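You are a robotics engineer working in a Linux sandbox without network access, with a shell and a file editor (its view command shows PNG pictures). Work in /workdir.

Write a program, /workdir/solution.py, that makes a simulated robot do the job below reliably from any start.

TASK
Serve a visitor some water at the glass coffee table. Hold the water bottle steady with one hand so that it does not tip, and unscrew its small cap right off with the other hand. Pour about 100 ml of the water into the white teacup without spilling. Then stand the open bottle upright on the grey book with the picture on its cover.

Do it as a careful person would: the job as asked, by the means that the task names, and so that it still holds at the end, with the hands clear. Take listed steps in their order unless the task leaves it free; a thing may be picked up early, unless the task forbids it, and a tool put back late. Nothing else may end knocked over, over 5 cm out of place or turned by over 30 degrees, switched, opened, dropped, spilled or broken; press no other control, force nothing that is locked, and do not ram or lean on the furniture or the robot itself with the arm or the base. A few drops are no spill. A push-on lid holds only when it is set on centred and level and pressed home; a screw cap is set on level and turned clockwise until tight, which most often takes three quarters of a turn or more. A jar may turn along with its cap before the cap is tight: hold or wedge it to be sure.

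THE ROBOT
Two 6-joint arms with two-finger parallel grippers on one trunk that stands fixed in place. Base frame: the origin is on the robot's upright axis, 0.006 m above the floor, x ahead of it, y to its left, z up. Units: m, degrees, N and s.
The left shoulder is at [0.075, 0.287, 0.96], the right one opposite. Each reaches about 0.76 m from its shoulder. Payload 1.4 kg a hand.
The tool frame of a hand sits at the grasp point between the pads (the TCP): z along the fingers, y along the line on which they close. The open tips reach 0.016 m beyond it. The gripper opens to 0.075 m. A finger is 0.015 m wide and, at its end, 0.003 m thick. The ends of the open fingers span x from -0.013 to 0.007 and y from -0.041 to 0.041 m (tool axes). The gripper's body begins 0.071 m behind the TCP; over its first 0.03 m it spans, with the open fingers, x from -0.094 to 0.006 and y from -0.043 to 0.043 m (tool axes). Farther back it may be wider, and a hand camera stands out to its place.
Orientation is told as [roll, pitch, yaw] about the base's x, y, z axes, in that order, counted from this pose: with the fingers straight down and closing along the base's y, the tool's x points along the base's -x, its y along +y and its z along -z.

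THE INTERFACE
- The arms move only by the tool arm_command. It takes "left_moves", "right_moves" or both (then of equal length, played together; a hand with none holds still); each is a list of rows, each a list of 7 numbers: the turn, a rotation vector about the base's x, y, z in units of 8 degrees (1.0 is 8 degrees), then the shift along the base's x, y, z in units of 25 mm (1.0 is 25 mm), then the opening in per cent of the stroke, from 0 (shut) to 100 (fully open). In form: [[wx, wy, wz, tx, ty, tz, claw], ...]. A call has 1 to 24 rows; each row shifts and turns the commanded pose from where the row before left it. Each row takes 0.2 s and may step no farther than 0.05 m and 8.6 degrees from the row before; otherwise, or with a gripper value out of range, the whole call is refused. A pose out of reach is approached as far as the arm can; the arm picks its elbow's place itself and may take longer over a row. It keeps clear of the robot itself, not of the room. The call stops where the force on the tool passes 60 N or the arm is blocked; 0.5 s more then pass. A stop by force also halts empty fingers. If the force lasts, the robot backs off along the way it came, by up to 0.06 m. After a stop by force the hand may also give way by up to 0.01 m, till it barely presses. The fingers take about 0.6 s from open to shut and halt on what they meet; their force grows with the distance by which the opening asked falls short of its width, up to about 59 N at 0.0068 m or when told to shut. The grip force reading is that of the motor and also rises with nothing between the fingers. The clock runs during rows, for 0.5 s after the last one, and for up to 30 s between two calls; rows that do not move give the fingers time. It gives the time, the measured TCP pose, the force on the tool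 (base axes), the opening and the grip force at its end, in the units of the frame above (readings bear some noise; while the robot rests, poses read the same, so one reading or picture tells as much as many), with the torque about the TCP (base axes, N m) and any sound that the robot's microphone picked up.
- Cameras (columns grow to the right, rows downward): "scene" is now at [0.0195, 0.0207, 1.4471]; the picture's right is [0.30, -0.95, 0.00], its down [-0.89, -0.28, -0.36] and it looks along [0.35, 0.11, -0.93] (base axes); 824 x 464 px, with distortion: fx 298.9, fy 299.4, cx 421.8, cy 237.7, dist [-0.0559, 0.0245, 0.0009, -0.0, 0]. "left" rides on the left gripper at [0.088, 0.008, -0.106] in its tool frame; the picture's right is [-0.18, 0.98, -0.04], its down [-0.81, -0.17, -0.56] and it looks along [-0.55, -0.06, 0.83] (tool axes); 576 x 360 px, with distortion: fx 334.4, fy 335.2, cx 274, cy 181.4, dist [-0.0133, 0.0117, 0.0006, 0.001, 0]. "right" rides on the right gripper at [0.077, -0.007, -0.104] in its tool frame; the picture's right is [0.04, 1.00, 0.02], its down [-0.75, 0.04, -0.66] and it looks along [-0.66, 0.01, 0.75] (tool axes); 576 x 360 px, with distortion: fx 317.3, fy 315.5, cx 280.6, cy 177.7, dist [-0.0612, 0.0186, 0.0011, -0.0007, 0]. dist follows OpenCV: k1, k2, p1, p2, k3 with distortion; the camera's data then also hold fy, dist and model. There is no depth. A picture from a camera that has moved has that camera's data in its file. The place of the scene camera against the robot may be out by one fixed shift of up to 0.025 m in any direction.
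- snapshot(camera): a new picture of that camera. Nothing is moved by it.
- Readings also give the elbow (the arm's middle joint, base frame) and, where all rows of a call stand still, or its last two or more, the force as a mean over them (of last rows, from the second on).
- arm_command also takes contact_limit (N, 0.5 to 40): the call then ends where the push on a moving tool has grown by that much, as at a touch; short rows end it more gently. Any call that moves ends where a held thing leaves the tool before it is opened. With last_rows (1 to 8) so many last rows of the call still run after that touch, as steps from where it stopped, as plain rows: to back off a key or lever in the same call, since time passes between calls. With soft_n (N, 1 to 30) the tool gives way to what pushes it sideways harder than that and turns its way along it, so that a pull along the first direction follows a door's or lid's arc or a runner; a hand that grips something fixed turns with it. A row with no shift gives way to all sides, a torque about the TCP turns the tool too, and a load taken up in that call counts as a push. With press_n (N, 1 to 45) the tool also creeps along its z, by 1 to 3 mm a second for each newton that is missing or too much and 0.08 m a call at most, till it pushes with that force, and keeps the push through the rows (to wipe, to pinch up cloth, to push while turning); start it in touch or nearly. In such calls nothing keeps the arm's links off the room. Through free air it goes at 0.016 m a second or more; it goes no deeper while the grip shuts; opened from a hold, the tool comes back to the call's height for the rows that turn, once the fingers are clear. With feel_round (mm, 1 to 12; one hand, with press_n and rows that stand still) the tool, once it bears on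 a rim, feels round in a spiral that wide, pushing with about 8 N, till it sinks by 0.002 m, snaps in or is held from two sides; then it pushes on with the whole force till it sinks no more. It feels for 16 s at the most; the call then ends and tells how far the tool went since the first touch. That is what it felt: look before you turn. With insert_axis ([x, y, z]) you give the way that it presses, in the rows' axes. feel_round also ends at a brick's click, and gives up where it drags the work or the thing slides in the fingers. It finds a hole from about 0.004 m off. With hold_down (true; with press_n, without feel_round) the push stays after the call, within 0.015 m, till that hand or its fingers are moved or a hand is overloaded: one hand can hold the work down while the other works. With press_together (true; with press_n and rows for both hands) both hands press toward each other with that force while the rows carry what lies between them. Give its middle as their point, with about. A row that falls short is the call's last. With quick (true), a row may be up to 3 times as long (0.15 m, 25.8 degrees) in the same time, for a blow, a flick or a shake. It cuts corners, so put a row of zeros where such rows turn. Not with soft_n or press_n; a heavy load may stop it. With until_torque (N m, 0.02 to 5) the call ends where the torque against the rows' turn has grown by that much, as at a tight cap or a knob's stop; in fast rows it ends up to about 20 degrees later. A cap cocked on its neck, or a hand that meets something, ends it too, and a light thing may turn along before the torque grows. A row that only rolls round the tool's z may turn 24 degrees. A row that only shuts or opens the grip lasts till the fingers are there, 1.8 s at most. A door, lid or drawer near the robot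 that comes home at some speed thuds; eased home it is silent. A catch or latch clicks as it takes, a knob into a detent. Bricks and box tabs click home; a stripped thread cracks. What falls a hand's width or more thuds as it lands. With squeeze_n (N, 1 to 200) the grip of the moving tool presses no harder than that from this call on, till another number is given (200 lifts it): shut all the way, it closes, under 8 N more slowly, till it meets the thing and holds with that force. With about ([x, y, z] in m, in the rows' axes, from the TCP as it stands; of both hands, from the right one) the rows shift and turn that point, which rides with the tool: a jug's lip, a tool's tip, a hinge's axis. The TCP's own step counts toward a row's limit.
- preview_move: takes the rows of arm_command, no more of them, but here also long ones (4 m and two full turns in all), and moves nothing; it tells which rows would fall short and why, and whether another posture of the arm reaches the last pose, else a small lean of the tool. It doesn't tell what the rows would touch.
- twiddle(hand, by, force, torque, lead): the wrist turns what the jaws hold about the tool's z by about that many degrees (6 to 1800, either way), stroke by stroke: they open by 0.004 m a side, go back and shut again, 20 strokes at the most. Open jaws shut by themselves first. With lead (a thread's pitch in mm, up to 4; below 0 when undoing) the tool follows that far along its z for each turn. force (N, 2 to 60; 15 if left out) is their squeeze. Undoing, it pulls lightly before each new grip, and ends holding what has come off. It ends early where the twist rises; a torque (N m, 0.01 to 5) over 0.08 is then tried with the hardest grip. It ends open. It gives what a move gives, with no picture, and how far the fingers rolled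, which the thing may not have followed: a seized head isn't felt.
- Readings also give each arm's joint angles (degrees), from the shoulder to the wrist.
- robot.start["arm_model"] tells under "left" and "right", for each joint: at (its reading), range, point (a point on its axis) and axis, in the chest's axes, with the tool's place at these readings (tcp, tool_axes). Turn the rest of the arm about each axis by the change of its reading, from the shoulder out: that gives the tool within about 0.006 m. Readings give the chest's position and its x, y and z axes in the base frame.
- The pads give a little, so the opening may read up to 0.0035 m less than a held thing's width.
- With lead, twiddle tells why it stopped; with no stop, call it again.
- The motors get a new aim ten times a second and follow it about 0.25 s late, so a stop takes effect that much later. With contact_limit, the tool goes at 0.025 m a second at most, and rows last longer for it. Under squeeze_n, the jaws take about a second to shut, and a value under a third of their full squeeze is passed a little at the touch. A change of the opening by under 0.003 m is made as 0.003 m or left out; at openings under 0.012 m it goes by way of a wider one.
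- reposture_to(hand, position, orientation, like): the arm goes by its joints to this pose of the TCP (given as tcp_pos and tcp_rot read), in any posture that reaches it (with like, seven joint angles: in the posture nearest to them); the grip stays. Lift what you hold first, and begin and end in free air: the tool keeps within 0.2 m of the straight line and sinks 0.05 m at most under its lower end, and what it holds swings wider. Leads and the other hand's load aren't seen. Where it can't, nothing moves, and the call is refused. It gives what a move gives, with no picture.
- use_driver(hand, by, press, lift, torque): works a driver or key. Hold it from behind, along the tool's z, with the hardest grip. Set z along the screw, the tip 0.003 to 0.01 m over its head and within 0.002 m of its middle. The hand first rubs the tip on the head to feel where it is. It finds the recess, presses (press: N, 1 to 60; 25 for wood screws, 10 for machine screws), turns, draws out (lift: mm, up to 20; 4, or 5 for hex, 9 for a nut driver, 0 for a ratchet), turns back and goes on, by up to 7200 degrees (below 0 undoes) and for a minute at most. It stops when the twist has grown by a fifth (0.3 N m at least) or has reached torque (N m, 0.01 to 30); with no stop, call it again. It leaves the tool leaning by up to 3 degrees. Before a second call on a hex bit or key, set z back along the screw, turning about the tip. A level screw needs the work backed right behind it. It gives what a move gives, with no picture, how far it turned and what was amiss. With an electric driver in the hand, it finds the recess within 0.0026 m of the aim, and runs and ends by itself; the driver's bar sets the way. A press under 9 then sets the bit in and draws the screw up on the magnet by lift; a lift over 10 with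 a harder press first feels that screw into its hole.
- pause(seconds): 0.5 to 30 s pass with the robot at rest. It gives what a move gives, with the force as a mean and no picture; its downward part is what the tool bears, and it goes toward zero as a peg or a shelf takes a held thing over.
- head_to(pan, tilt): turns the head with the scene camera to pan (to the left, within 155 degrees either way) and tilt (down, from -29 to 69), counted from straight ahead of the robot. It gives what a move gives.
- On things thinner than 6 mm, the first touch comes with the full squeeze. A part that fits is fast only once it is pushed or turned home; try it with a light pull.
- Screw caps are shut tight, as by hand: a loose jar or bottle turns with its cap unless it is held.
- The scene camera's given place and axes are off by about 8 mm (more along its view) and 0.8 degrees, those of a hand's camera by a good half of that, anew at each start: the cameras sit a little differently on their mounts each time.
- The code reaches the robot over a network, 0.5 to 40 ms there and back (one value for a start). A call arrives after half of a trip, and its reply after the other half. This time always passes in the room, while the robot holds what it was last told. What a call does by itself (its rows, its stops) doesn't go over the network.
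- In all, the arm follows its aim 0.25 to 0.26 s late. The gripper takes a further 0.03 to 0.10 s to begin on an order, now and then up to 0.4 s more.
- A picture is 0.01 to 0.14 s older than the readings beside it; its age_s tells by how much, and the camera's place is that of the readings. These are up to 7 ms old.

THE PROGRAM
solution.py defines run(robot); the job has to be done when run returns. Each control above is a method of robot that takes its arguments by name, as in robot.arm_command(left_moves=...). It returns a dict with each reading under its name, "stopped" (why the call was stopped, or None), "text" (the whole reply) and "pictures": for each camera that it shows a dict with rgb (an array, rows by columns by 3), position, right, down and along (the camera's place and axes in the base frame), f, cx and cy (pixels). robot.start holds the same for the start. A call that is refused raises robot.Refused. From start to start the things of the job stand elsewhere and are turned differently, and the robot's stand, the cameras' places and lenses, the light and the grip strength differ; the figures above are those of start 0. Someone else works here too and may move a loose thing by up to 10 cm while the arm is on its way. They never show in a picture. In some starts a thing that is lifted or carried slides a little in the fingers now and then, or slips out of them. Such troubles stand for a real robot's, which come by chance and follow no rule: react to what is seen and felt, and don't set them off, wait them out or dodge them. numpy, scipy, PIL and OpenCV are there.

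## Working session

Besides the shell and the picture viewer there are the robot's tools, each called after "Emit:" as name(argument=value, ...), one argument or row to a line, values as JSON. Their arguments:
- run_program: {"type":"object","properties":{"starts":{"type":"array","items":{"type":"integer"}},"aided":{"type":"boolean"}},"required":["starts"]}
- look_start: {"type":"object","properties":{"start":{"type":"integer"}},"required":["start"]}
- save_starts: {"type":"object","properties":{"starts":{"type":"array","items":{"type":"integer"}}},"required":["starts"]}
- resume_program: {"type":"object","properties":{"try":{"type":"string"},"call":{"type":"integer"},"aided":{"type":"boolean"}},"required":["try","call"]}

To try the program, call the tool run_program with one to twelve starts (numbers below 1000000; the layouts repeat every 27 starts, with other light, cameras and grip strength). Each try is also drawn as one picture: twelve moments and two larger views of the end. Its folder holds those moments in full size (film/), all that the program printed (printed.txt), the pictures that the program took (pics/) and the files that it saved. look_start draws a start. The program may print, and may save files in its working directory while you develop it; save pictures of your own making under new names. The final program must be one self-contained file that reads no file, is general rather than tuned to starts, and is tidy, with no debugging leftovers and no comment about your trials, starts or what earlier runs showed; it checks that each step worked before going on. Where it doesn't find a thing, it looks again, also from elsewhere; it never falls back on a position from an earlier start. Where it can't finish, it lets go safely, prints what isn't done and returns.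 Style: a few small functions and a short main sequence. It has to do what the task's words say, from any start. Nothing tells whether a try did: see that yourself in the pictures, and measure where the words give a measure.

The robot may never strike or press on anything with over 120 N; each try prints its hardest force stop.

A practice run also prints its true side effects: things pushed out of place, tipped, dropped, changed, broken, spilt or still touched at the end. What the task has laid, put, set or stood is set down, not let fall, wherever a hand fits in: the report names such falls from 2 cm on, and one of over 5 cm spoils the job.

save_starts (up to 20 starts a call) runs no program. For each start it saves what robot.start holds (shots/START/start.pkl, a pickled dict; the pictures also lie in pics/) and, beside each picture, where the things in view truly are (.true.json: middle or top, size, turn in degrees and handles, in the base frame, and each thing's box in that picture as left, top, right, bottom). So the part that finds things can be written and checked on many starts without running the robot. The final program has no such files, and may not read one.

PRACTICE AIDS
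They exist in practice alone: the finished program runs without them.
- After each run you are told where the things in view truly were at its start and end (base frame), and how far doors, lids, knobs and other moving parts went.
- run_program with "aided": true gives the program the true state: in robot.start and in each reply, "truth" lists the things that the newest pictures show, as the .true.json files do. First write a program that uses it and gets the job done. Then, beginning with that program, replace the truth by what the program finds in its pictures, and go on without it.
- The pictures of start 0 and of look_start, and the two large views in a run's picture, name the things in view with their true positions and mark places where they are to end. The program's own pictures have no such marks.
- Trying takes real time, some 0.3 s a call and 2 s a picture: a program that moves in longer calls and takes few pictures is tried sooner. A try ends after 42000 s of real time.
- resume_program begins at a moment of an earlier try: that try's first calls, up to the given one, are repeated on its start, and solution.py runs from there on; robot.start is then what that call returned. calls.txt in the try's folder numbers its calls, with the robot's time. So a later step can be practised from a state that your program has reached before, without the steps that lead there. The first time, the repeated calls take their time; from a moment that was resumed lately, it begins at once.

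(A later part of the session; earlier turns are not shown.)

```bash
cd /workdir && wc -l src/*.py dev/*.py && cat src/a_geom.py src/b_arm.py
```

```text
  105 src/a_geom.py
  132 src/b_arm.py
  279 src/c_see.py
  215 src/d_plan.py
  462 src/e_job.py
   29 dev/aid.py
   18 dev/cam.py
   21 dev/e1.py
   19 dev/e10.py
   28 dev/e2.py
   25 dev/e3.py
   32 dev/e4.py
   42 dev/e5.py
   45 dev/e6.py
   19 dev/e7.py
   15 dev/e8.py
   15 dev/e9.py
   46 dev/kin.py
    9 dev/layouts.py
   76 dev/mot.py
    7 dev/near.py
   16 dev/settles.py
   10 dev/show.py
   14 dev/slip.py
    9 dev/sub.py
   15 dev/x_far.py
   16 dev/x_low.py
   21 dev/x_sq.py
 1740 total
import cv2
import numpy as np
from scipy import ndimage, optimize
from scipy.spatial.transform import Rotation

X, Y, Z = 0, 1, 2

# Sizes of the things (m). The table's height is a first guess that the hand cameras correct.
TABLE_HALF, TABLE_HEIGHT = np.array([0.458, 0.261]), 0.41
BOOK_HALF, LOWER_BOOK_HALF, BOOKS_HEIGHT = np.array([0.133, 0.103]), np.array([0.16, 0.128]), 0.065
BOTTLE_HEIGHT, CAP_MIDDLE, NECK_RING, LABEL_MIDDLE, LABEL_RADIUS = 0.213, 0.2095, 0.199, 0.08, 0.0308
CUP_RADIUS, CUP_HEIGHT = 0.0415, 0.062
CUP_INSIDE = np.array([[0, 10, 20, 32, 38, 44, 50, 55, 57], [39.5, 38.7, 37.8, 36.7, 35.5, 32, 26, 18, 0]]) / 1000  # depth, radius

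# ---------------------------------------------------------------- poses and arm geometry
# A pose is a 4 x 4 matrix in the base frame. These functions also take whole arrays of them.

JOINT_LOW = np.array([-148, -88, 14, -88, 2, -118])
JOINT_HIGH = np.array([173, 118, 142, 88, 178, 118])
STIFFNESS = np.array([80, 80, 80, 10, 10, 10])  # N m / rad
FRICTION = np.array([0.12, 0.6, 0.35, 0.2, 0.2, 0.25])  # degrees by which the joints trail

# Balls that cover an arm: link (forearm, wrist, tool), place on that link, radius.
BALLS = np.array(
    [[0, 0, 0, 0, 0.06], [0, 0.07, 0, 0.06, 0.05], [0, 0.13, 0, 0.06, 0.04],
     [0, 0.19, 0, 0.06, 0.04], [0, 0.245, 0, 0.06, 0.045], [1, 0.07, 0, 0.06, 0.04],
     [2, -0.044, 0, -0.17, 0.04], [2, -0.044, 0, -0.125, 0.04],
     [2, 0.072, 0, -0.11, 0.03], [2, 0.04, 0, -0.095, 0.02]]
    + [[2, x, s * y, z, r] for x, y, z, r in [(-0.02, 0.025, -0.08, 0.03), (-0.07, 0.025, -0.08, 0.025),
                                              (-0.015, 0.04, -0.03, 0.018), (0, 0.038, 0.005, 0.008)]
       for s in (1, -1)])


def vec(x, y, z):
    return np.stack(np.broadcast_arrays(x, y, z), -1).astype(float)


def shift(p):
    pose = np.zeros(np.shape(p)[:-1] + (4, 4)) + np.eye(4)
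    pose[..., :3, 3] = p
    return pose


def turn(axis, degrees):
    pose = np.zeros(np.shape(degrees) + (4, 4)) + np.eye(4)
    i, j, a = (axis + 1) % 3, (axis + 2) % 3, np.radians(degrees)
    pose[..., i, i] = pose[..., j, j] = np.cos(a)
    pose[..., j, i], pose[..., i, j] = np.sin(a), -np.sin(a)
    return pose


def up(height):
    return shift(vec(0, 0, height))


def place(pose):
    return pose[..., :3, 3]


def pointing(yaw, pitch):
    """Hand with its fingers toward yaw and pitched down, jaws level and camera underneath."""
    return turn(Z, yaw) @ turn(Y, np.add(pitch, 90))


def links(side, q):
    """Forearm, wrist and tool poses at joint angles q; side is 1 for the left arm, -1 for the right."""
    q = np.moveaxis(np.asarray(q, float), -1, 0)
    forearm = (shift([0.06, 0.3 * side, 0.96]) @ turn(Z, -side * q[0]) @ shift([0.02, 0, 0])
               @ turn(Y, q[1]) @ up(0.264) @ turn(Y, q[2] - 90))
    wrist = forearm @ shift([0.245, 0, 0.06]) @ turn(Y, q[3])
    tool = (wrist @ shift([0.074, 0, 0]) @ turn(Z, side * (q[4] - 90)) @ turn(X, -side * q[5])
            @ turn(Y, 90) @ shift([0.044, 0, 0.1663]))
    return forearm, wrist, tool


def joints(side, pose):
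    """Joint angles that give a tool pose; see slack for whether the arm has them."""
    x, y, z = (pose[..., :3, k] for k in range(3))
    w = place(pose) - 0.044 * x - 0.1663 * z - [0.06, 0.3 * side, 0.96]
    swing = np.arctan2(w[..., Y], w[..., X])
    across = [v[..., Y] * np.cos(swing) - v[..., X] * np.sin(swing) for v in (x, y, z)]
    pitch = np.arctan2(z[..., X] * np.cos(swing) + z[..., Y] * np.sin(swing), -z[..., Z])
    out = np.hypot(w[..., X], w[..., Y]) - 0.02 - 0.074 * np.sin(pitch)
    high = w[..., Z] + 0.074 * np.cos(pitch)
    upper, fore = 0.264, np.hypot(0.245, 0.06)
    stretch = (out ** 2 + high ** 2 - upper ** 2 - fore ** 2) / (2 * upper * fore)
    bend = np.arccos(np.clip(stretch, -1, 1)) - np.sqrt(2 * np.maximum(stretch - 1, 0))
    shoulder = np.arctan2(out, high) - np.arctan2(fore * np.sin(bend), upper + fore * np.cos(bend))
    elbow = bend + np.arctan2(0.06, 0.245)
    return np.degrees(np.stack([-side * swing, shoulder, elbow, np.pi - pitch - shoulder - elbow,
                                np.pi / 2 + side * np.arcsin(np.clip(across[Z], -1, 1)),
                                -side * np.arctan2(across[X], across[Y])], -1))


def slack(q):
    """Degrees that are left to the nearest joint limit; below zero where the pose is out of reach."""
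    low, high = q - JOINT_LOW, JOINT_HIGH - q
    low[..., 2] *= abs(low[..., 2]) / 160  # the last degrees of a stretched elbow add little reach
    return np.minimum(low * [1, 1, 1, 0.7, 0.5, 1], high * [1, 2, 1, 1, 0.5, 1]).min(-1)


def balls(side, q):
    """Centres of the balls that cover the arm."""
    frames = np.stack(links(side, q), -3)[..., BALLS[:, 0].astype(int), :, :]
    return place(frames) + np.einsum("...ij,...j", frames[..., :3, :3], BALLS[:, 1:4])


def length(v):
    return np.linalg.norm(v, axis=-1)


def unit(v):
    return v / length(v)[..., None]


def between(start, end, count=40):
    """Poses along the straight way from start to end."""
    t = np.linspace(0, 1, count)[:, None]
    poses = shift(place(start) + t * (place(end) - place(start)))
    twist = Rotation.from_matrix(end[:3, :3] @ start[:3, :3].T).as_rotvec()
    poses[:, :3, :3] = Rotation.from_rotvec(t * twist).as_matrix() @ start[:3, :3]
    return poses


def steps(poses):
    """Turns (rotation vectors in degrees) and shifts from each pose to the next."""
    turns = poses[1:, :3, :3] @ poses[:-1, :3, :3].swapaxes(1, 2)
    return Rotation.from_matrix(turns).as_rotvec(degrees=True), np.diff(place(poses), axis=0)


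# ---------------------------------------------------------------- moving an arm

class Trouble(Exception):
    """A step did not work."""


class Arm:
    def __init__(self, robot, name, side):
        self.robot, self.name, self.side = robot, name, side
        self.reply, self.other = robot.start, None
        self.goal = self.pose  # where the hand is meant to be
        self.aim = self.pose  # what the motors were last told
        self.claw = 100
        self.offset = vec(0.01, 0.011 * side, 0)  # from where this arm finds a thing to where the other one does
        self.load = 0  # newtons that the hand bears
        self.drag = self.trim = 0  # degrees by which the joints are led: for their friction, and for what else is left
        self.eye = find_eye_error(robot.snapshot(camera=name)["pictures"][name], self.pose)

    def reading(self, key):
        return self.reply[f"{self.name}_{key}"]

    @property
    def pose(self):
        pose = shift(self.reading("tcp_pos"))
        pose[:3, :3] = Rotation.from_euler("xyz", self.reading("tcp_rot"), degrees=True).as_matrix() * [-1, 1, -1]
        return pose

    def levers(self, q):
        """Change of the hand's pose for each radian of each joint."""
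        poses = links(self.side, q + 0.01 * np.eye(7, 6))[2]
        return (poses[:6] - poses[6]) / np.radians(0.01)

    def send(self, aims, **options):
        rows = []
        for turned, shifted in zip(*steps(np.array([self.aim, *aims]))):
            parts = int(max(length(turned) / 8.4, length(shifted) / 0.048)) + 1
            rows += [[*map(float, np.r_[turned / 8, shifted / 0.025] / parts), self.claw]] * parts
        self.aim = aims[-1]
        for first in range(0, len(rows), 24):
            moves = {self.name + "_moves": rows[first:first + 24]}
            self.reply = self.other.reply = self.robot.arm_command(**moves, **options)
            if self.reply["stopped"] or "out of reach" in self.reply["text"]:
                for arm in (self, self.other):
                    arm.goal = arm.aim = arm.pose
                raise Trouble(f"the {self.name} arm was stopped: {self.reply['stopped'] or 'out of reach'}")

    def aim_for(self, q, step):
        """What the motors have to be told for the joints to make this step and come to rest at q."""
        self.drag = (self.drag + 4 * step).clip(-FRICTION, FRICTION)
        sag = np.degrees(self.levers(q)[:, Z, 3] * self.load / STIFFNESS)
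        return links(self.side, q + sag + self.drag + self.trim)[2]

    def follow(self, poses, speed=0.1, weight=0):
        """Go along closely spaced poses, easing in and out, and take up a weight on the way."""
        q = joints(self.side, poses)
        if slack(q).min() < min(0, slack(q[0]) - 1):
            raise Trouble(f"the {self.name} arm cannot reach that far")
        turns, shifts = steps(poses)
        gone = np.r_[0, np.cumsum(np.maximum(length(shifts), length(turns) * 0.005) + 1e-9)]
        row = np.arange(np.ceil(gone[-1] / (0.2 * speed)) + 2) + 1
        marks = np.r_[0, np.cumsum(np.minimum(np.minimum(row, row[::-1]), 3))]
        q = np.stack([np.interp(marks / marks[-1] * gone[-1], gone, angle) for angle in q.T], -1)
        self.goal, aims = poses[-1], []
        for angles, step in zip(q[1:], np.diff(q, axis=0)):
            self.trim = self.trim * np.exp(-length(step) / 60)
            self.load += weight / len(row)
            aims.append(self.aim_for(angles, step))
        self.send(aims)

    def line(self, pose, speed=0.08, weight=0):
        self.follow(between(self.goal, pose), speed, weight)

    def settle(self):
        """Take out what friction and sag have left between the hand and its goal."""
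        q, weights = joints(self.side, self.goal), [0.1, 0.1, 0.1, 1]
        levers = (self.levers(q) * weights).reshape(6, -1)
        for gain in (0.8, 0.6, 0.5):
            miss = ((self.goal - self.pose) * weights).ravel()
            if length(miss) < 0.0028:
                break
            error = np.linalg.solve(levers @ levers.T + 0.06 ** 2 * np.eye(6), np.degrees(levers @ miss))
            self.trim = self.trim + gain * error
            self.trim /= max(1, abs(self.trim).max() / 2.5)
            self.send([self.aim_for(q, gain * error)])

    def lower(self, depth):
        """Go down until what the hand carries stands on something, and leave its weight there."""
        start, lags = self.goal, []
        for drop in np.arange(0.004, depth, 0.004):
            self.line(up(-drop) @ start)
            lags.append(self.pose[Z, 3] + drop)
            if lags[-1] - min(lags[-5:]) > 0.007 and len(lags) > 3:
                self.goal, self.load, self.drag, self.trim = self.pose, 0, 0, 0
                return self.send(between(self.aim, self.goal, 5)[1:])
        raise Trouble("there is nothing under the hand")

    def fingers(self, claw, squeeze=25):
        """Open or shut the fingers; gives the gap at which they end."""
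        self.claw = claw
        self.send([self.aim] * 4, squeeze_n=squeeze)
        return self.reading("finger_gap")

    def look(self):
        picture = self.robot.snapshot(camera=self.name)["pictures"][self.name]
        if self.reading("finger_gap") > 0.0745:
            self.eye = max(self.eye, find_eye_error(picture, self.pose), key=lambda found: found[1])
        return View(picture, shift(self.pose[:3, :3] @ self.eye[0]))
```

```bash
cd /workdir && cat src/c_see.py
```

```text
# ---------------------------------------------------------------- finding things in pictures

class View:
    """A picture together with its camera, which is first moved by the pose given."""

    def __init__(self, picture, moved=np.eye(4)):
        self.rgb = picture["rgb"].astype(np.float32)
        self.light, self.red = np.log(self.rgb.mean(-1) + 8), np.log(self.rgb[..., 0] + 8)
        self.tint = np.log((self.rgb[..., 1:].mean(-1) + 1) / (self.rgb[..., 0] + 1))
        self.ink = (self.rgb[..., 2] - 1.2 * self.rgb[..., 0]) / self.rgb.mean()  # high where it is dark blue
        u, _, vt = np.linalg.svd(np.array([picture[axis] for axis in ("right", "down", "along")], float).T)
        self.axes, self.position = moved[:3, :3] @ u @ vt, place(moved @ shift(picture["position"]))
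        self.lens = np.array([[picture["f"], 0, picture["cx"]],
                              [0, picture.get("fy", picture["f"]), picture["cy"]], [0, 0, 1]], float)
        self.distortion = np.array(picture.get("dist", [0] * 5), float)

    def pixels(self, points):
        v = (points - self.position) @ self.axes
        x, y = (np.clip(v[..., k] / v[..., Z].clip(1e-3), -2, 2) for k in (X, Y))
        k1, k2, p1, p2, k3 = self.distortion
        r = x * x + y * y
        scale = 1 + r * (k1 + r * (k2 + r * k3)) + 2 * p1 * y + 2 * p2 * x
        return np.stack([x * scale + p2 * r, y * scale + p1 * r], -1) * self.lens.diagonal()[:2] + self.lens[:2, 2]

    def rays(self, pixels):
        flat = cv2.undistortPoints(np.array(pixels, float).reshape(-1, 1, 2), self.lens, self.distortion)[:, 0]
        rays = (vec(*flat.T, 1) @ self.axes.T).reshape(np.shape(pixels)[:-1] + (3,))
        return rays / length(rays)[..., None]

    def at_height(self, pixels, z):
        rays = self.rays(pixels)
        return self.position + rays * (z - self.position[Z]) / rays[..., Z:]

    def sample(self, image, points, outside=np.nan):
        """Values of an image at the points where it shows these places."""
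        pixels = np.moveaxis(self.pixels(points), -1, 0)
        return ndimage.map_coordinates(image, pixels[::-1], order=1, cval=outside)


def edges(image):
    """Direction of the steps in an image, as complex numbers no larger than 1."""
    x, y = (np.nan_to_num(ndimage.gaussian_filter(image, 1.2, order)) for order in [(1, 0), (0, 1)])
    return (x + 1j * y) / np.sqrt(x ** 2 + y ** 2 + 0.04 ** 2)


def ridges(image):
    """Doubled direction of the thin bright lines in an image, as complex numbers no larger than 1."""
    xx, xy, yy = (np.nan_to_num(ndimage.gaussian_filter(image, 1.2, order)) for order in [(2, 0), (1, 1), (0, 2)])
    bend = yy - xx - 2j * xy
    proud = np.nan_to_num(image - ndimage.grey_opening(np.nan_to_num(image), 7))
    return bend / np.hypot(abs(bend), 0.015) * proud / np.hypot(proud, 0.08) * (xx + yy < 0)


def match(view, image, feature, drawing, middle, reach, cell, size, yaws=(0,), scales=(1,), allowed=None):
    """Lay a drawing of a level thing over the picture, within reach of middle; gives its best pose and the fit."""
    steps_out = np.arange(-reach - size, reach + size, cell)
    points = middle + vec(steps_out[:, None], steps_out, 0)
    seen = feature(view.sample(image, points))
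    open_to = (length(points - middle) <= reach) & (True if allowed is None else allowed(points))
    near = np.arange(-round(size / cell), round(size / cell) + 1) * cell
    found = []
    for yaw in yaws:
        for scale in scales:
            local = vec(near[:, None], near, 0) @ turn(Z, yaw)[:3, :3] / scale
            drawn = feature(drawing(local[..., X], local[..., Y]).astype(np.float32))
            fit = sum(cv2.filter2D(np.float32(part(seen)), -1, np.float32(part(drawn)), borderType=cv2.BORDER_CONSTANT)
                      for part in (np.real, np.imag)) * open_to / (abs(drawn) ** 2).sum()
            found.append((shift(points.reshape(-1, 3)[fit.argmax()]) @ turn(Z, yaw), scale, fit.max()))
    return max(found, key=lambda one: one[2])


def inside(u, v, half):
    return np.minimum(half[0] - abs(u), half[1] - abs(v))


def over(pose, half, points):
    """How far inside a level rectangle the points lie."""
    return inside(*np.moveaxis((points - place(pose)) @ pose[:3, :2], -1, 0), half)


def find_table(view, bottle):
    """The table shows as the bright frame round its glass."""
    return match(view, view.light, ridges, lambda u, v: 0.4 * np.exp(-((inside(u, v, TABLE_HALF) - 0.01) / 0.011) ** 2),
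                 bottle, 0.5, 0.006, 0.58, np.arange(0, 180, 1.5), (0.98, 1.02))


def cover(u, v):
    """The grey book shows as a light cover with a dark teal band, lying on a black book."""
    return ((inside(u, v, BOOK_HALF) / 0.005 + 0.5).clip(0, 1)
            - (inside(u, v + 0.062, (0.104, 0.0235)) / 0.005 + 0.5).clip(0, 1)) * 0.5


def find_book(view, table):
    return match(view, view.red, edges, cover, place(table @ up(BOOKS_HEIGHT)), 0.45, 0.006, 0.2,
                 range(0, 360, 6), (0.93, 1, 1.07), lambda points: over(table, TABLE_HALF, points) > 0)


def find_lower_book(view, book):
    """The black book shows as a dark rectangle that sticks out from under the grey one."""
    return match(view, view.light, edges, lambda u, v: -(inside(u, v, LOWER_BOOK_HALF) / 0.005 + 0.5).clip(0, 1),
                 place(book @ up(-0.03)), 0.06, 0.006, 0.24, range(0, 180, 4), (0.95, 1.02, 1.09))[0]


def find_rim(view, guess, reach, tilts=(0, 0)):
    """Pose of the cup's rim, a thin ring that is brighter than what lies on either side of it, and the fit."""
    width = max(0.0022, 1.5 * length(place(guess) - view.position) / view.lens[0, 0])
    pairs = np.array([np.r_[ring(CUP_RADIUS - aside, 0, 90), ring(CUP_RADIUS + aside, 0, 55)] for aside in (0, width)])
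    return locate(view, 12 * ndimage.gaussian_filter(view.light, 0.6), pairs, guess, reach, tilts)


def find_cup(view, middle, reach, tilts=(0, 0)):
    """Pose of the cup's rim within reach of middle, or None; the likeliest bright rings are tried in turn."""
    tried = []
    for _ in range(3):
        pose, scale, _ = match(view, view.light, ridges,
                               lambda u, v: 0.4 * np.exp(-((np.hypot(u, v) - CUP_RADIUS) / 0.004) ** 2),
                               middle, reach, 0.0025, 0.06, scales=(0.9, 0.95, 1, 1.05, 1.1),
                               allowed=lambda points: np.all([length(points - one) > 0.02 for one in tried], 0))
        tried.append(place(pose))
        rim, fit = find_rim(view, shift(view.position + (place(pose) - view.position) / scale), 0.02, tilts)
        note("rim fit", round(fit, 2), place(rim))
        if fit > 0.66:
            return rim


def find_shut_bottle(view, height):
    """Foot of the shut bottle on a table of that height; its cap is the bluest thing there is."""
    blue = ndimage.gaussian_filter(blueness(view), 2.5)
    return view.at_height(np.argwhere(blue == blue.max())[0, ::-1], height + CAP_MIDDLE) - [0, 0, CAP_MIDDLE]


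def find_open_bottle(view, guess):
    """Foot of the open bottle, seen from above: the ring on its neck and the label's edges show as dark blue arcs."""
    arcs = np.r_[ring(0.015, NECK_RING, 24), ring(LABEL_RADIUS, 0.111, 24), ring(LABEL_RADIUS, 0.065, 24)]
    arcs = arcs[arcs[:, :2] @ (view.position - guess)[:2] > 0]
    feet = guess + vec(*np.mgrid[-0.14:0.14:0.002, -0.14:0.14:0.002].reshape(2, -1), 0)
    lines = np.tanh((view.ink - ndimage.median_filter(view.ink, 7)) / 0.04)
    fit = view.sample(lines, feet[:, None] + arcs, 0).mean(-1)
    note("open bottle", fit.max(), feet[fit.argmax()] - guess)
    if fit.max() < 0.45:
        raise Trouble("the open bottle is not in sight")
    return feet[fit.argmax()]


def find_eye_error(picture, hand):
    """How far a hand's camera sits from its given place (tool axes), judged by where it sees the open fingertips."""
    def tip(side):
        def wedge(u, v):
            return (np.max([u, side * v + 0.65 * u - 0.0017, 0.28 * u - side * v - 0.0017], 0) / 0.0005 + 0.5).clip(0, 1)
        return match(view, view.light, edges, wedge, vec(0, side * 0.04, 0), 0.02, 0.0003, 0.01)

    frame = shift([0.003, 0, 0.016]) @ turn(Y, -33)
    view = View(picture, np.linalg.inv(hand @ frame))
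    (one, _, fit), (two, _, other_fit) = tip(1), tip(-1)
    position = (view.position - place(one + two) / 2) * 0.0802 / length(place(one - two))
    return frame[:3, :3] @ (position - view.position), min(fit, other_fit)


def blueness(view):
    red, green, blue = np.moveaxis(view.rgb * (view.rgb.mean() / view.rgb.mean((0, 1))) ** 0.5, -1, 0)
    return (blue - red) / (blue + red + 12)


def ring(radius, z, count=72):
    angle = np.linspace(0, 2 * np.pi, count, endpoint=False)
    return vec(radius * np.cos(angle), radius * np.sin(angle), z)


def outline(view, pose, shape, angles):
    """Points on the outline of a convex shape and the ways out of it there, at angles from its side toward its top."""
    eye = place(np.linalg.inv(pose) @ shift(view.position))
    ray = shape.mean(0) - eye
    across = unit(np.cross(ray, [0, 0, 1]))
    ways = turn(Z, angles)[:, :2, X] @ [across, np.cross(across, unit(ray))]
    return shape[((shape - eye) @ ways.T / ((shape - eye) @ ray)[:, None]).argmax(0)], ways


def astride(points, ways):
    """Pairs of points that lie on either side of an edge, some close to it and some farther off."""
    return points + np.multiply.outer([-1, 1], ways * np.resize([0.0005, 0.001, 0.002], len(points))[:, None])


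def locate(view, image, pairs, guess, reach, tilts=(0, 0)):
    """Pose near guess at which the image falls from the first point of each pair to the second, and the fit."""
    def pose(x, y, z, roll, pitch):
        middle = pairs.mean((0, 1))
        return guess @ shift(middle + vec(x, y, z)) @ turn(X, roll) @ turn(Y, pitch) @ shift(-middle)

    def fit(*values):
        poses = pose(*values)
        high, low = view.sample(image, pairs @ poses[..., :3, :3].swapaxes(2, 3) + place(poses)[:, None]).swapaxes(0, 1)
        return np.nan_to_num((high - low) / np.hypot(high - low, 0.5)).mean(-1)

    values, score = best(fit, *np.outer([*np.broadcast_to(reach, 3), *tilts], [-1, 1]))
    return pose(*values), score


def blue_spots(view):
    """Where a thing as wide as the cap would have to be to show as each of the largest blue patches."""
    blue = blueness(view)
    labels, count = ndimage.label(ndimage.gaussian_filter(blue, 0.8) > 0.15)
    for label in np.argsort(-ndimage.sum(blue ** 2, labels, range(1, count + 1)))[:8] + 1:
        rays = view.rays(np.argwhere(labels == label)[:, ::-1])
        ray = unit(rays.mean(0))
        yield view.position + ray * 0.032 / (np.ptp(rays @ unit(np.cross(ray, [0, 0, 1]))) + 0.004)


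def find_top(view, guess):
    """Rough place of the blue cap, or of the blue ring that it leaves on the neck, seen from nearby."""
    for spot in blue_spots(view):
        if length(spot - guess) < 0.055:
            return spot
    raise Trouble("the top of the bottle is not where it was")


def find_cap(view, guess):
    """Middle of the cap, from the outline of its top and sides."""
    guess = shift(find_top(view, guess) + [0, 0, 0.003])
    shape = np.r_[ring(0.0145, 0.0065), ring(0.0155, 0.005), ring(0.0157, 0), ring(0.0157, -0.006)]
    pairs = astride(*outline(view, guess, shape, np.linspace(-6, 186, 60)))
    pose, fit = locate(view, 6 * blueness(view).clip(0.05, 0.3), pairs, guess, 0.015)
    note("cap fit", fit, place(pose), place(pose - guess))
    if fit < 0.4:
        raise Trouble("the cap is not in sight")
    return place(pose)


def find_label(view, guess, reach):
    """Pose of the bottle, from the thin stripe and the band round its label, seen from the side."""
    eye = place(np.linalg.inv(guess) @ shift(view.position)) * [1, 1, 0]
    side = ring(LABEL_RADIUS, 0, 120)
    side = side[side @ eye > LABEL_RADIUS * (LABEL_RADIUS + 0.15 * length(eye))]
    band, stripe = side + [0, 0, 0.0625], side + [0, 0, 0.111]
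    ends = outline(view, guess, ring(LABEL_RADIUS, 0.064), [0, 180] * 9)
    pairs = np.concatenate([astride(band, vec(0, 0, -1)), astride(*ends),
                            [stripe, stripe + vec(0, 0, np.resize([0.002, -0.002], len(side)))]], 1)
    pose, fit = locate(view, view.ink, pairs, guess, reach, (7, 7))
    note("label fit", round(fit, 2), (place(up(-0.08) @ np.linalg.inv(guess) @ pose @ up(0.08)) * 1000).round(1), Rotation.from_matrix(guess[:3, :3].T @ pose[:3, :3]).as_rotvec(degrees=True).round(1)[:2])
    if fit < 0.42:
        raise Trouble("the bottle does not stand where it should")
    return pose


def label_marks(view, pose):
    """Pairs of light and dark points, spread over the print on the bottle's label, by which to know it again."""
    random = np.random.default_rng(0)
    spots = np.mgrid[130:231:20, 67:106:7.5].reshape(2, -1, 1) + random.uniform(-1, 1, (2, 36, 200)) * [[[10]], [[3.5]]]
    angles, heights = np.stack([spots, spots + random.uniform(-1, 1, spots.shape) * [[[6]], [[3]]]], 1)
    pairs = place(turn(Z, angles) @ shift(vec(LABEL_RADIUS, 0, heights / 1000)))
    light, dark = view.sample(view.red, place(pose @ shift(pairs)), 0)
    contrast = light - dark
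    return pairs[:, contrast >= np.maximum(np.sort(contrast)[:, -8:-7], np.quantile(contrast, 0.9))]


def find_neck(view, guess, reach):
    """Pose of the open bottle, from the blue ring round its neck, and the fit."""
    eye = unit(place(np.linalg.inv(guess) @ shift(view.position)) * [1, 1, 0])
    near = ring(0.0155, NECK_RING, 80)
    near = near[near @ eye > 0.002]
    ends = outline(view, guess, ring(0.0157, NECK_RING), [0, 180] * 12)
    pairs = np.concatenate([astride(*ends), [near, near + vec(0, 0, np.resize([0.004, -0.004], len(near)))]], 1)
    return locate(view, 6 * blueness(view), pairs, guess, reach)


def water_in(view, rim):
    """Millilitres in the cup: below the waterline its far wall looks bluer than above it."""
    depths = np.arange(0.057, 0.003, -0.0004)[:, None]
    radii = np.interp(depths, *CUP_INSIDE)
    wall, eye = ring(radii, -depths, 150), place(np.linalg.inv(rim) @ shift(view.position))
    mouth = wall + (eye - wall) * (depths / (eye[Z] + depths))[..., None]
    shown = (length(mouth) < 0.038) & (wall[..., :2] @ eye[:2] < 0)
    rows = shown.sum(1) > 12
    tint = np.nanmedian(np.where(shown, view.sample(view.tint, place(rim @ shift(wall))), np.nan)[rows], 1)
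    rise = np.array([tint[max(0, k - 14):k].mean() - tint[k:k + 14].mean() for k in range(6, len(tint) - 6)])
    volumes = np.cumsum(np.pi * radii ** 2 * 400)[rows][6:-6]
    note("water", round(rise.max(), 3), round(volumes[rise.argmax()]))
    return np.average(volumes, weights=(rise - 0.75 * rise.max()).clip(0)) if rise.max() > 0.022 else 0
```

```bash
cd /workdir && cat src/d_plan.py
```

```text
# ---------------------------------------------------------------- choosing poses and ways
# The bottle's frame lies in the middle of its foot, with x the way that the holding hand points.

GRIP = up(0.073) @ pointing(0, 22)
BESIDE = shift([-0.052, 0, 0.096]) @ pointing(0, 28)
FACING = shift([-0.085, 0, 0.125]) @ pointing(0, 40)
HOVER = shift([-0.085, 0, 0.255]) @ pointing(0, 50)
BOTTLE_BALLS = np.array([[0, 0, z, r] for z, r in [(0.025, 0.036), (0.075, 0.034), (0.125, 0.034), (0.2, 0.018)]])
PINCH = up(0.009) @ pointing(0, 75)  # the hand on the cap, from the cap's middle
STROKE = np.linspace(-50, 50, 21)  # degrees that the hand turns the cap at one go
FIRST_TILT, DRY_TILT, LAST_TILT = 36, 58, 97  # degrees: as the bottle comes to the cup, before it can run, and at most
ALL_ROUND, SHARED = (-180, 180), [(0.2, 0.65), (-0.35, 0.35)]  # yaws; x and y where both arms may reach
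PARK = np.array([-80, 5, 100, 10, 90, 0])


def standing(x, y, z, yaw):
    return shift(vec(x, y, z)) @ turn(Z, yaw)


def pouring(cup, heading, spin, tilt):
    """Bottle tilted with its lip over the cup, as low as its foot and the rim allow."""
    t = np.radians(tilt)
    height = BOTTLE_HEIGHT * np.cos(t) + 0.021 * np.sin(t) + np.interp(tilt, [FIRST_TILT, 55], [0.085, 0.03])
    return (shift(cup) @ turn(Z, heading) @ shift(vec(-0.01, 0, np.maximum(height, CUP_HEIGHT + 0.032)))
            @ turn(Y, tilt) @ shift([-0.011, 0, -BOTTLE_HEIGHT]) @ turn(Z, spin))


def viewing(target, heading, elevation, distance, roll):
    """Hand whose camera has the target in view, just beyond the fingertips."""
    return (shift(target) @ turn(Z, heading) @ turn(Y, elevation) @ shift(vec(-distance, 0, 0)) @ turn(X, roll)
            @ pointing(0, 24) @ shift([-0.081, 0, 0.104]))


def best(score, *ranges, effort=5):
    """Search the ranges for the values with the highest score; gives those values and their score."""
    random = np.random.default_rng(0)
    low, high = np.array(ranges, float).T
    tries = random.uniform(low, high, (120, effort * len(ranges), len(ranges)))
    for keep, spread in [(80, 0.1), (60, 0.07), (40, 0.05), (30, 0.03), (20, 0.02), (10, 0.01), (5, 0.005), (1, 0)]:
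        scores = score(*np.vstack(tries).T[..., None]).reshape(len(tries), -1)
        top = tries[np.arange(len(tries)), scores.argmax(1)][np.argsort(-scores.max(1))[:keep], None]
        tries = np.hstack([top, top + random.normal(0, spread, (keep, 3 * effort + 3, len(ranges))) * (high - low)]).clip(low, high)
    return top[0, 0], scores.max()


def worst(*margins):
    """Joint score of margins that count as ample at 1 and as none at 0; the smallest weighs most."""
    margins = np.array(np.broadcast_arrays(*margins))
    return margins.min(0).clip(max=1) + 0.1 * (margins.clip(max=2).mean(0) - 1)


def from_arm(points, arm, poses):
    """Distance from points to an arm at these poses."""
    centres = balls(arm.side, joints(arm.side, poses))
    return (length(points[..., None, :] - centres[..., None, :, :]) - BALLS[:, 4]).min(-1)


class Layout:
    """Where the things stand, and which poses and ways of the arms that leaves free."""

    def __init__(self):
        self.table = self.book = None  # poses of the middles of their tops
        self.lower_book = None  # in the grey book's frame
        self.bottle = self.cup = self.cap = None  # middles of their feet
        self.holder, self.hold = None, GRIP  # the arm that has the bottle, and its hand's pose in the bottle's frame

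    def room(self, points, bottle=False):
        """Distance from points to the robot's trunk or the nearest thing on the table."""
        blocks = [(shift([0.045, 0, 0.85]), (0.11, 0.41, 0.03), 0), (up(0.5), (0, 0, 1), 0.09)]
        if self.book is not None:
            blocks.append((self.book @ up(-0.1), (*BOOK_HALF + 0.01, 0.1), 0))
            blocks.append((self.book @ self.lower_book @ up(-0.095), (*LOWER_BOOK_HALF + 0.01, 0.1), 0))
        for foot, radius, height in [(self.cup, 0.065, CUP_HEIGHT), (self.cap, 0.02, 0.013),
                                     (self.bottle if bottle else None, 0.03, BOTTLE_HEIGHT)]:
            if foot is not None:
                blocks.append((shift(foot), (0, 0, height), radius))
        nearest = np.inf
        for pose, half, radius in blocks:
            out = abs((points - place(pose)) @ pose[:3, :3]) - half
            aside, above = length(out[..., :2].clip(0)) - radius, out[..., Z]
            nearest = np.minimum(nearest, np.hypot(aside.clip(0), above.clip(0)) + np.maximum(aside, above).clip(max=0))
        return nearest

    def free_spot(self, spots, radius):
        """Margin of a place on the table for a thing of that radius."""
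        inside = (TABLE_HALF - abs((spots - place(self.table)) @ self.table[:3, :2])).min(-1)
        return ((np.minimum(inside - 0.02, self.room(spots)) - radius) / 0.04).min(-1)

    def margins(self, arm, q, other=None, bottle=False):
        """Margin of each posture against joint limits, things, the table and the other arm at the poses given."""
        centres, radii = balls(arm.side, q), BALLS[:, 4]
        top = TABLE_HEIGHT if self.table is None else self.table[Z, 3]
        gaps = np.minimum(self.room(centres, bottle), centres[..., Z] - top + 0.02)
        if other is not None:
            gaps = np.minimum(gaps, from_arm(centres, arm.other, other) + np.where(radii < 0.02, 0.055, -0.01))
        return np.minimum((slack(q) - 3) / 10, (gaps - radii).min(-1) / 0.04)

    def ease(self, arm, poses, other=None, bottle=False):
        return self.margins(arm, joints(arm.side, poses), other, bottle).min(-1)

    def access(self, arm, frame):
        """Margin for taking the bottle from a place, or standing it there."""
        hold = self.hold if arm is self.holder else GRIP
        return self.ease(arm, frame @ np.array([HOVER, FACING, BESIDE, hold, up(0.04) @ hold]))

    def plan_grip(self, arm):
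        """Yaw at which to take the bottle where it stands."""
        return best(lambda yaw: worst(self.access(arm, standing(*self.bottle, yaw))), ALL_ROUND)

    def plan_handover(self, arm):
        """Place (x, y) on the table and this arm's and the other's yaw for holding the bottle there."""
        def score(x, y, mine, theirs):
            z = self.table[Z, 3]
            return worst(self.free_spot(vec(x, y, z), 0.035), self.access(arm, standing(x, y, z, mine)),
                         self.access(arm.other, shift(arm.offset * [1, 1, 0]) @ standing(x, y, z, theirs)))
        return best(score, *SHARED, ALL_ROUND, ALL_ROUND)

    def plan_rest(self, arm):
        """Place (x, y) and yaw for standing the carried bottle on the table, as near as may be."""
        def score(x, y, yaw):
            frame = standing(x, y, self.table[Z, 3], yaw)
            way = length(place(frame @ self.hold - arm.goal)[:, 0, :2])
            return np.minimum(worst(self.free_spot(place(frame), 0.01), self.access(arm, frame)), 0.2) - way
        return best(score, (0.1, 0.75), (-0.7, 0.7), ALL_ROUND)

    def plan_uncapping(self, holder, mover=None, yaws=ALL_ROUND):
        """Place (x, y) and yaw for the mover, if any, the holder's yaw, and the other hand's in the middle of a stroke."""
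        def score(x, y, drop, yaw, twist):
            frame = standing(x, y, self.table[Z, 3], yaw)
            caps = shift(holder.offset) @ standing(x, y, self.table[Z, 3] + CAP_MIDDLE + np.array([0.05, 0, 0, 0, 0.05]),
                                                   twist + STROKE[[0, 0, 10, -1, -1]])
            moving = [self.free_spot(place(frame), 0.035), self.access(mover, frame @ turn(Z, drop - yaw))] if mover else []
            return worst(*moving, self.access(holder, frame), self.ease(holder.other, caps @ PINCH, frame @ GRIP))
        return best(score, *(SHARED if mover else zip(self.bottle[:2], self.bottle[:2])), ALL_ROUND, yaws, ALL_ROUND)

    def plan_carrying(self, arm, spot):
        """The hand's pitch, and its yaws at the start and the end, for carrying the bottle to the spot by its cap."""
        def score(pitch, yaw, last_yaw):
            ends = [shift(foot) @ up(CAP_MIDDLE + np.array([-0.02, 0.06])) @ pointing(angle, pitch)
                    for foot, angle in [(self.bottle, yaw), (spot, last_yaw)]]
            return worst(*(self.ease(arm, poses) for poses in ends), pitch[:, 0] / 55, 2 - abs(yaw - last_yaw)[:, 0] / 90)
        return best(score, (35, 80), ALL_ROUND, ALL_ROUND)

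    def plan_cap_rest(self, arm, other):
        """Place (x, y), yaw and lean for laying the cap down, well away from the other hand at its pose."""
        def score(x, y, yaw, lean):
            spot = vec(x, y, self.table[Z, 3])
            poses = standing(x, y, self.table[Z, 3] + np.array([0.045, 0.12]), yaw) @ turn(Y, lean) @ PINCH
            lowest = joints(arm.side, up(-0.055) @ poses[:, 0])
            return worst(self.free_spot(spot, 0.03), length(spot - place(other))[:, 0] / 0.17, 1.6 + lean[:, 0] / 20,
                         self.ease(arm, poses, other, bool(self.holder)), slack(lowest) / 9,
                         (self.room(balls(arm.side, lowest)) - BALLS[:, 4]).min(-1) / 0.03)
        return best(score, (0.1, 0.7), (-0.7, 0.7), ALL_ROUND, (-15, 0))

    def plan_pour(self, arm):
        """Heading and spin of the bottle for pouring, then the other hand's view of the cup."""
        def score(heading, spin, *view):
            frames = pouring(self.cup, heading, spin, np.array([FIRST_TILT, 55, 80, LAST_TILT]))
            eye = viewing(self.cup + [0, 0, CUP_HEIGHT], *view)
            sight = self.cup + (place(eye @ shift(BALLS[8, 1:4])) - self.cup) * np.array([[0.35], [0.5], [0.7]])
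            bottle = place(frames[:, :, None] @ shift(BOTTLE_BALLS[:, :3]))
            return worst(self.ease(arm, frames @ self.hold), self.ease(arm.other, eye, frames @ self.hold),
                         (self.room(bottle[:, :, :2]) - BOTTLE_BALLS[:2, 3]).min((1, 2)) / 0.025,
                         (from_arm(bottle, arm.other, eye) - BOTTLE_BALLS[:, 3]).min((1, 2)) / 0.06,
                         from_arm(sight[:, None], arm, frames[:, 1:] @ self.hold).min((1, 2)) / 0.04,
                         1.4 - abs(spin[:, 0]) / 70, (0.62 - view[2][:, 0]) / 0.25, (view[1][:, 0] - 25) / 25,
                         (1 - np.cos(np.radians(view[0] - heading))[:, 0]) / 0.6)
        return best(score, ALL_ROUND, (-60, 60), ALL_ROUND, (35, 62), (0.24, 0.55), (-120, 120))

    def plan_view(self, arm, target):
        """Heading, elevation, distance and roll for a look at the target from above."""
        def score(*view):
            eye = viewing(target, *view)
            return worst(self.ease(arm, eye, arm.other.goal, True), view[1][:, 0] / 55, (0.75 - view[2][:, 0]) / 0.3,
                         (eye[:, 0, Z, 3] - TABLE_HEIGHT - BOTTLE_HEIGHT) / 0.06)
        return best(score, ALL_ROUND, (35, 90), (0.35, 0.6), ALL_ROUND)

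    def plan_book(self, arm):
        """Place (along and across the book, from its middle) and yaw for standing the bottle on it."""
        def score(along, across, yaw):
            frame = shift(place(self.book @ shift(vec(along, across, 0)))) @ turn(Z, yaw)
            bare = Layout()
            bare.table, bare.cup, bare.holder, bare.hold = self.book, self.cup, self.holder, self.hold
            return worst(bare.access(arm, frame), 1.1 - np.hypot(along / 0.13, across / 0.085)[:, 0])
        return best(score, (-0.07, 0.07), (-0.045, 0.045), ALL_ROUND)

    def plan_way(self, arm, end):
        """Poses on a clear way from the arm's goal to the pose end."""
        ends = joints(arm.side, np.array([arm.goal, end]))

        def way(bulge, count):
            t = np.linspace(0, 1, count)[:, None]
            return ends[0] + t * (ends[1] - ends[0]) + np.sin(np.pi * t) * bulge

        def margins(q):
            found = self.margins(arm, q, arm.other.goal, arm is not self.holder)
            if arm is self.holder:
                frames = links(arm.side, q)[2] @ np.linalg.inv(self.hold)
                gaps = self.room(place(frames[..., None, :, :] @ shift(BOTTLE_BALLS[:, :3]))) - BOTTLE_BALLS[:, 3]
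                tilts = np.degrees(np.arccos(frames[..., Z, Z].clip(-1, 1)))
                found = np.min([found, gaps.min(-1) / 0.03, (frames[..., Z, 3] - self.table[Z, 3]) / 0.03,
                                (max(tilts[..., [0, -1]].max(), 12) + 8 - tilts) / 6], 0)
            return found

        def score(*bulge):
            bulge = np.stack(bulge, -1)
            return -((1.25 - margins(way(bulge, 16))).clip(0) ** 2).sum(-1) - (length(bulge[:, 0]) / 100) ** 2

        direct = margins(way(0, 60))
        q = way(0 if direct.min() > 1.1 else best(score, *[(-45, 45)] * 6, effort=1)[0], 60)
        if margins(q).min() < min(*direct[[0, -1]] - 0.15, 0):
            raise Trouble(f"the {arm.name} arm has no clear way")
        return links(arm.side, q)[2]
```

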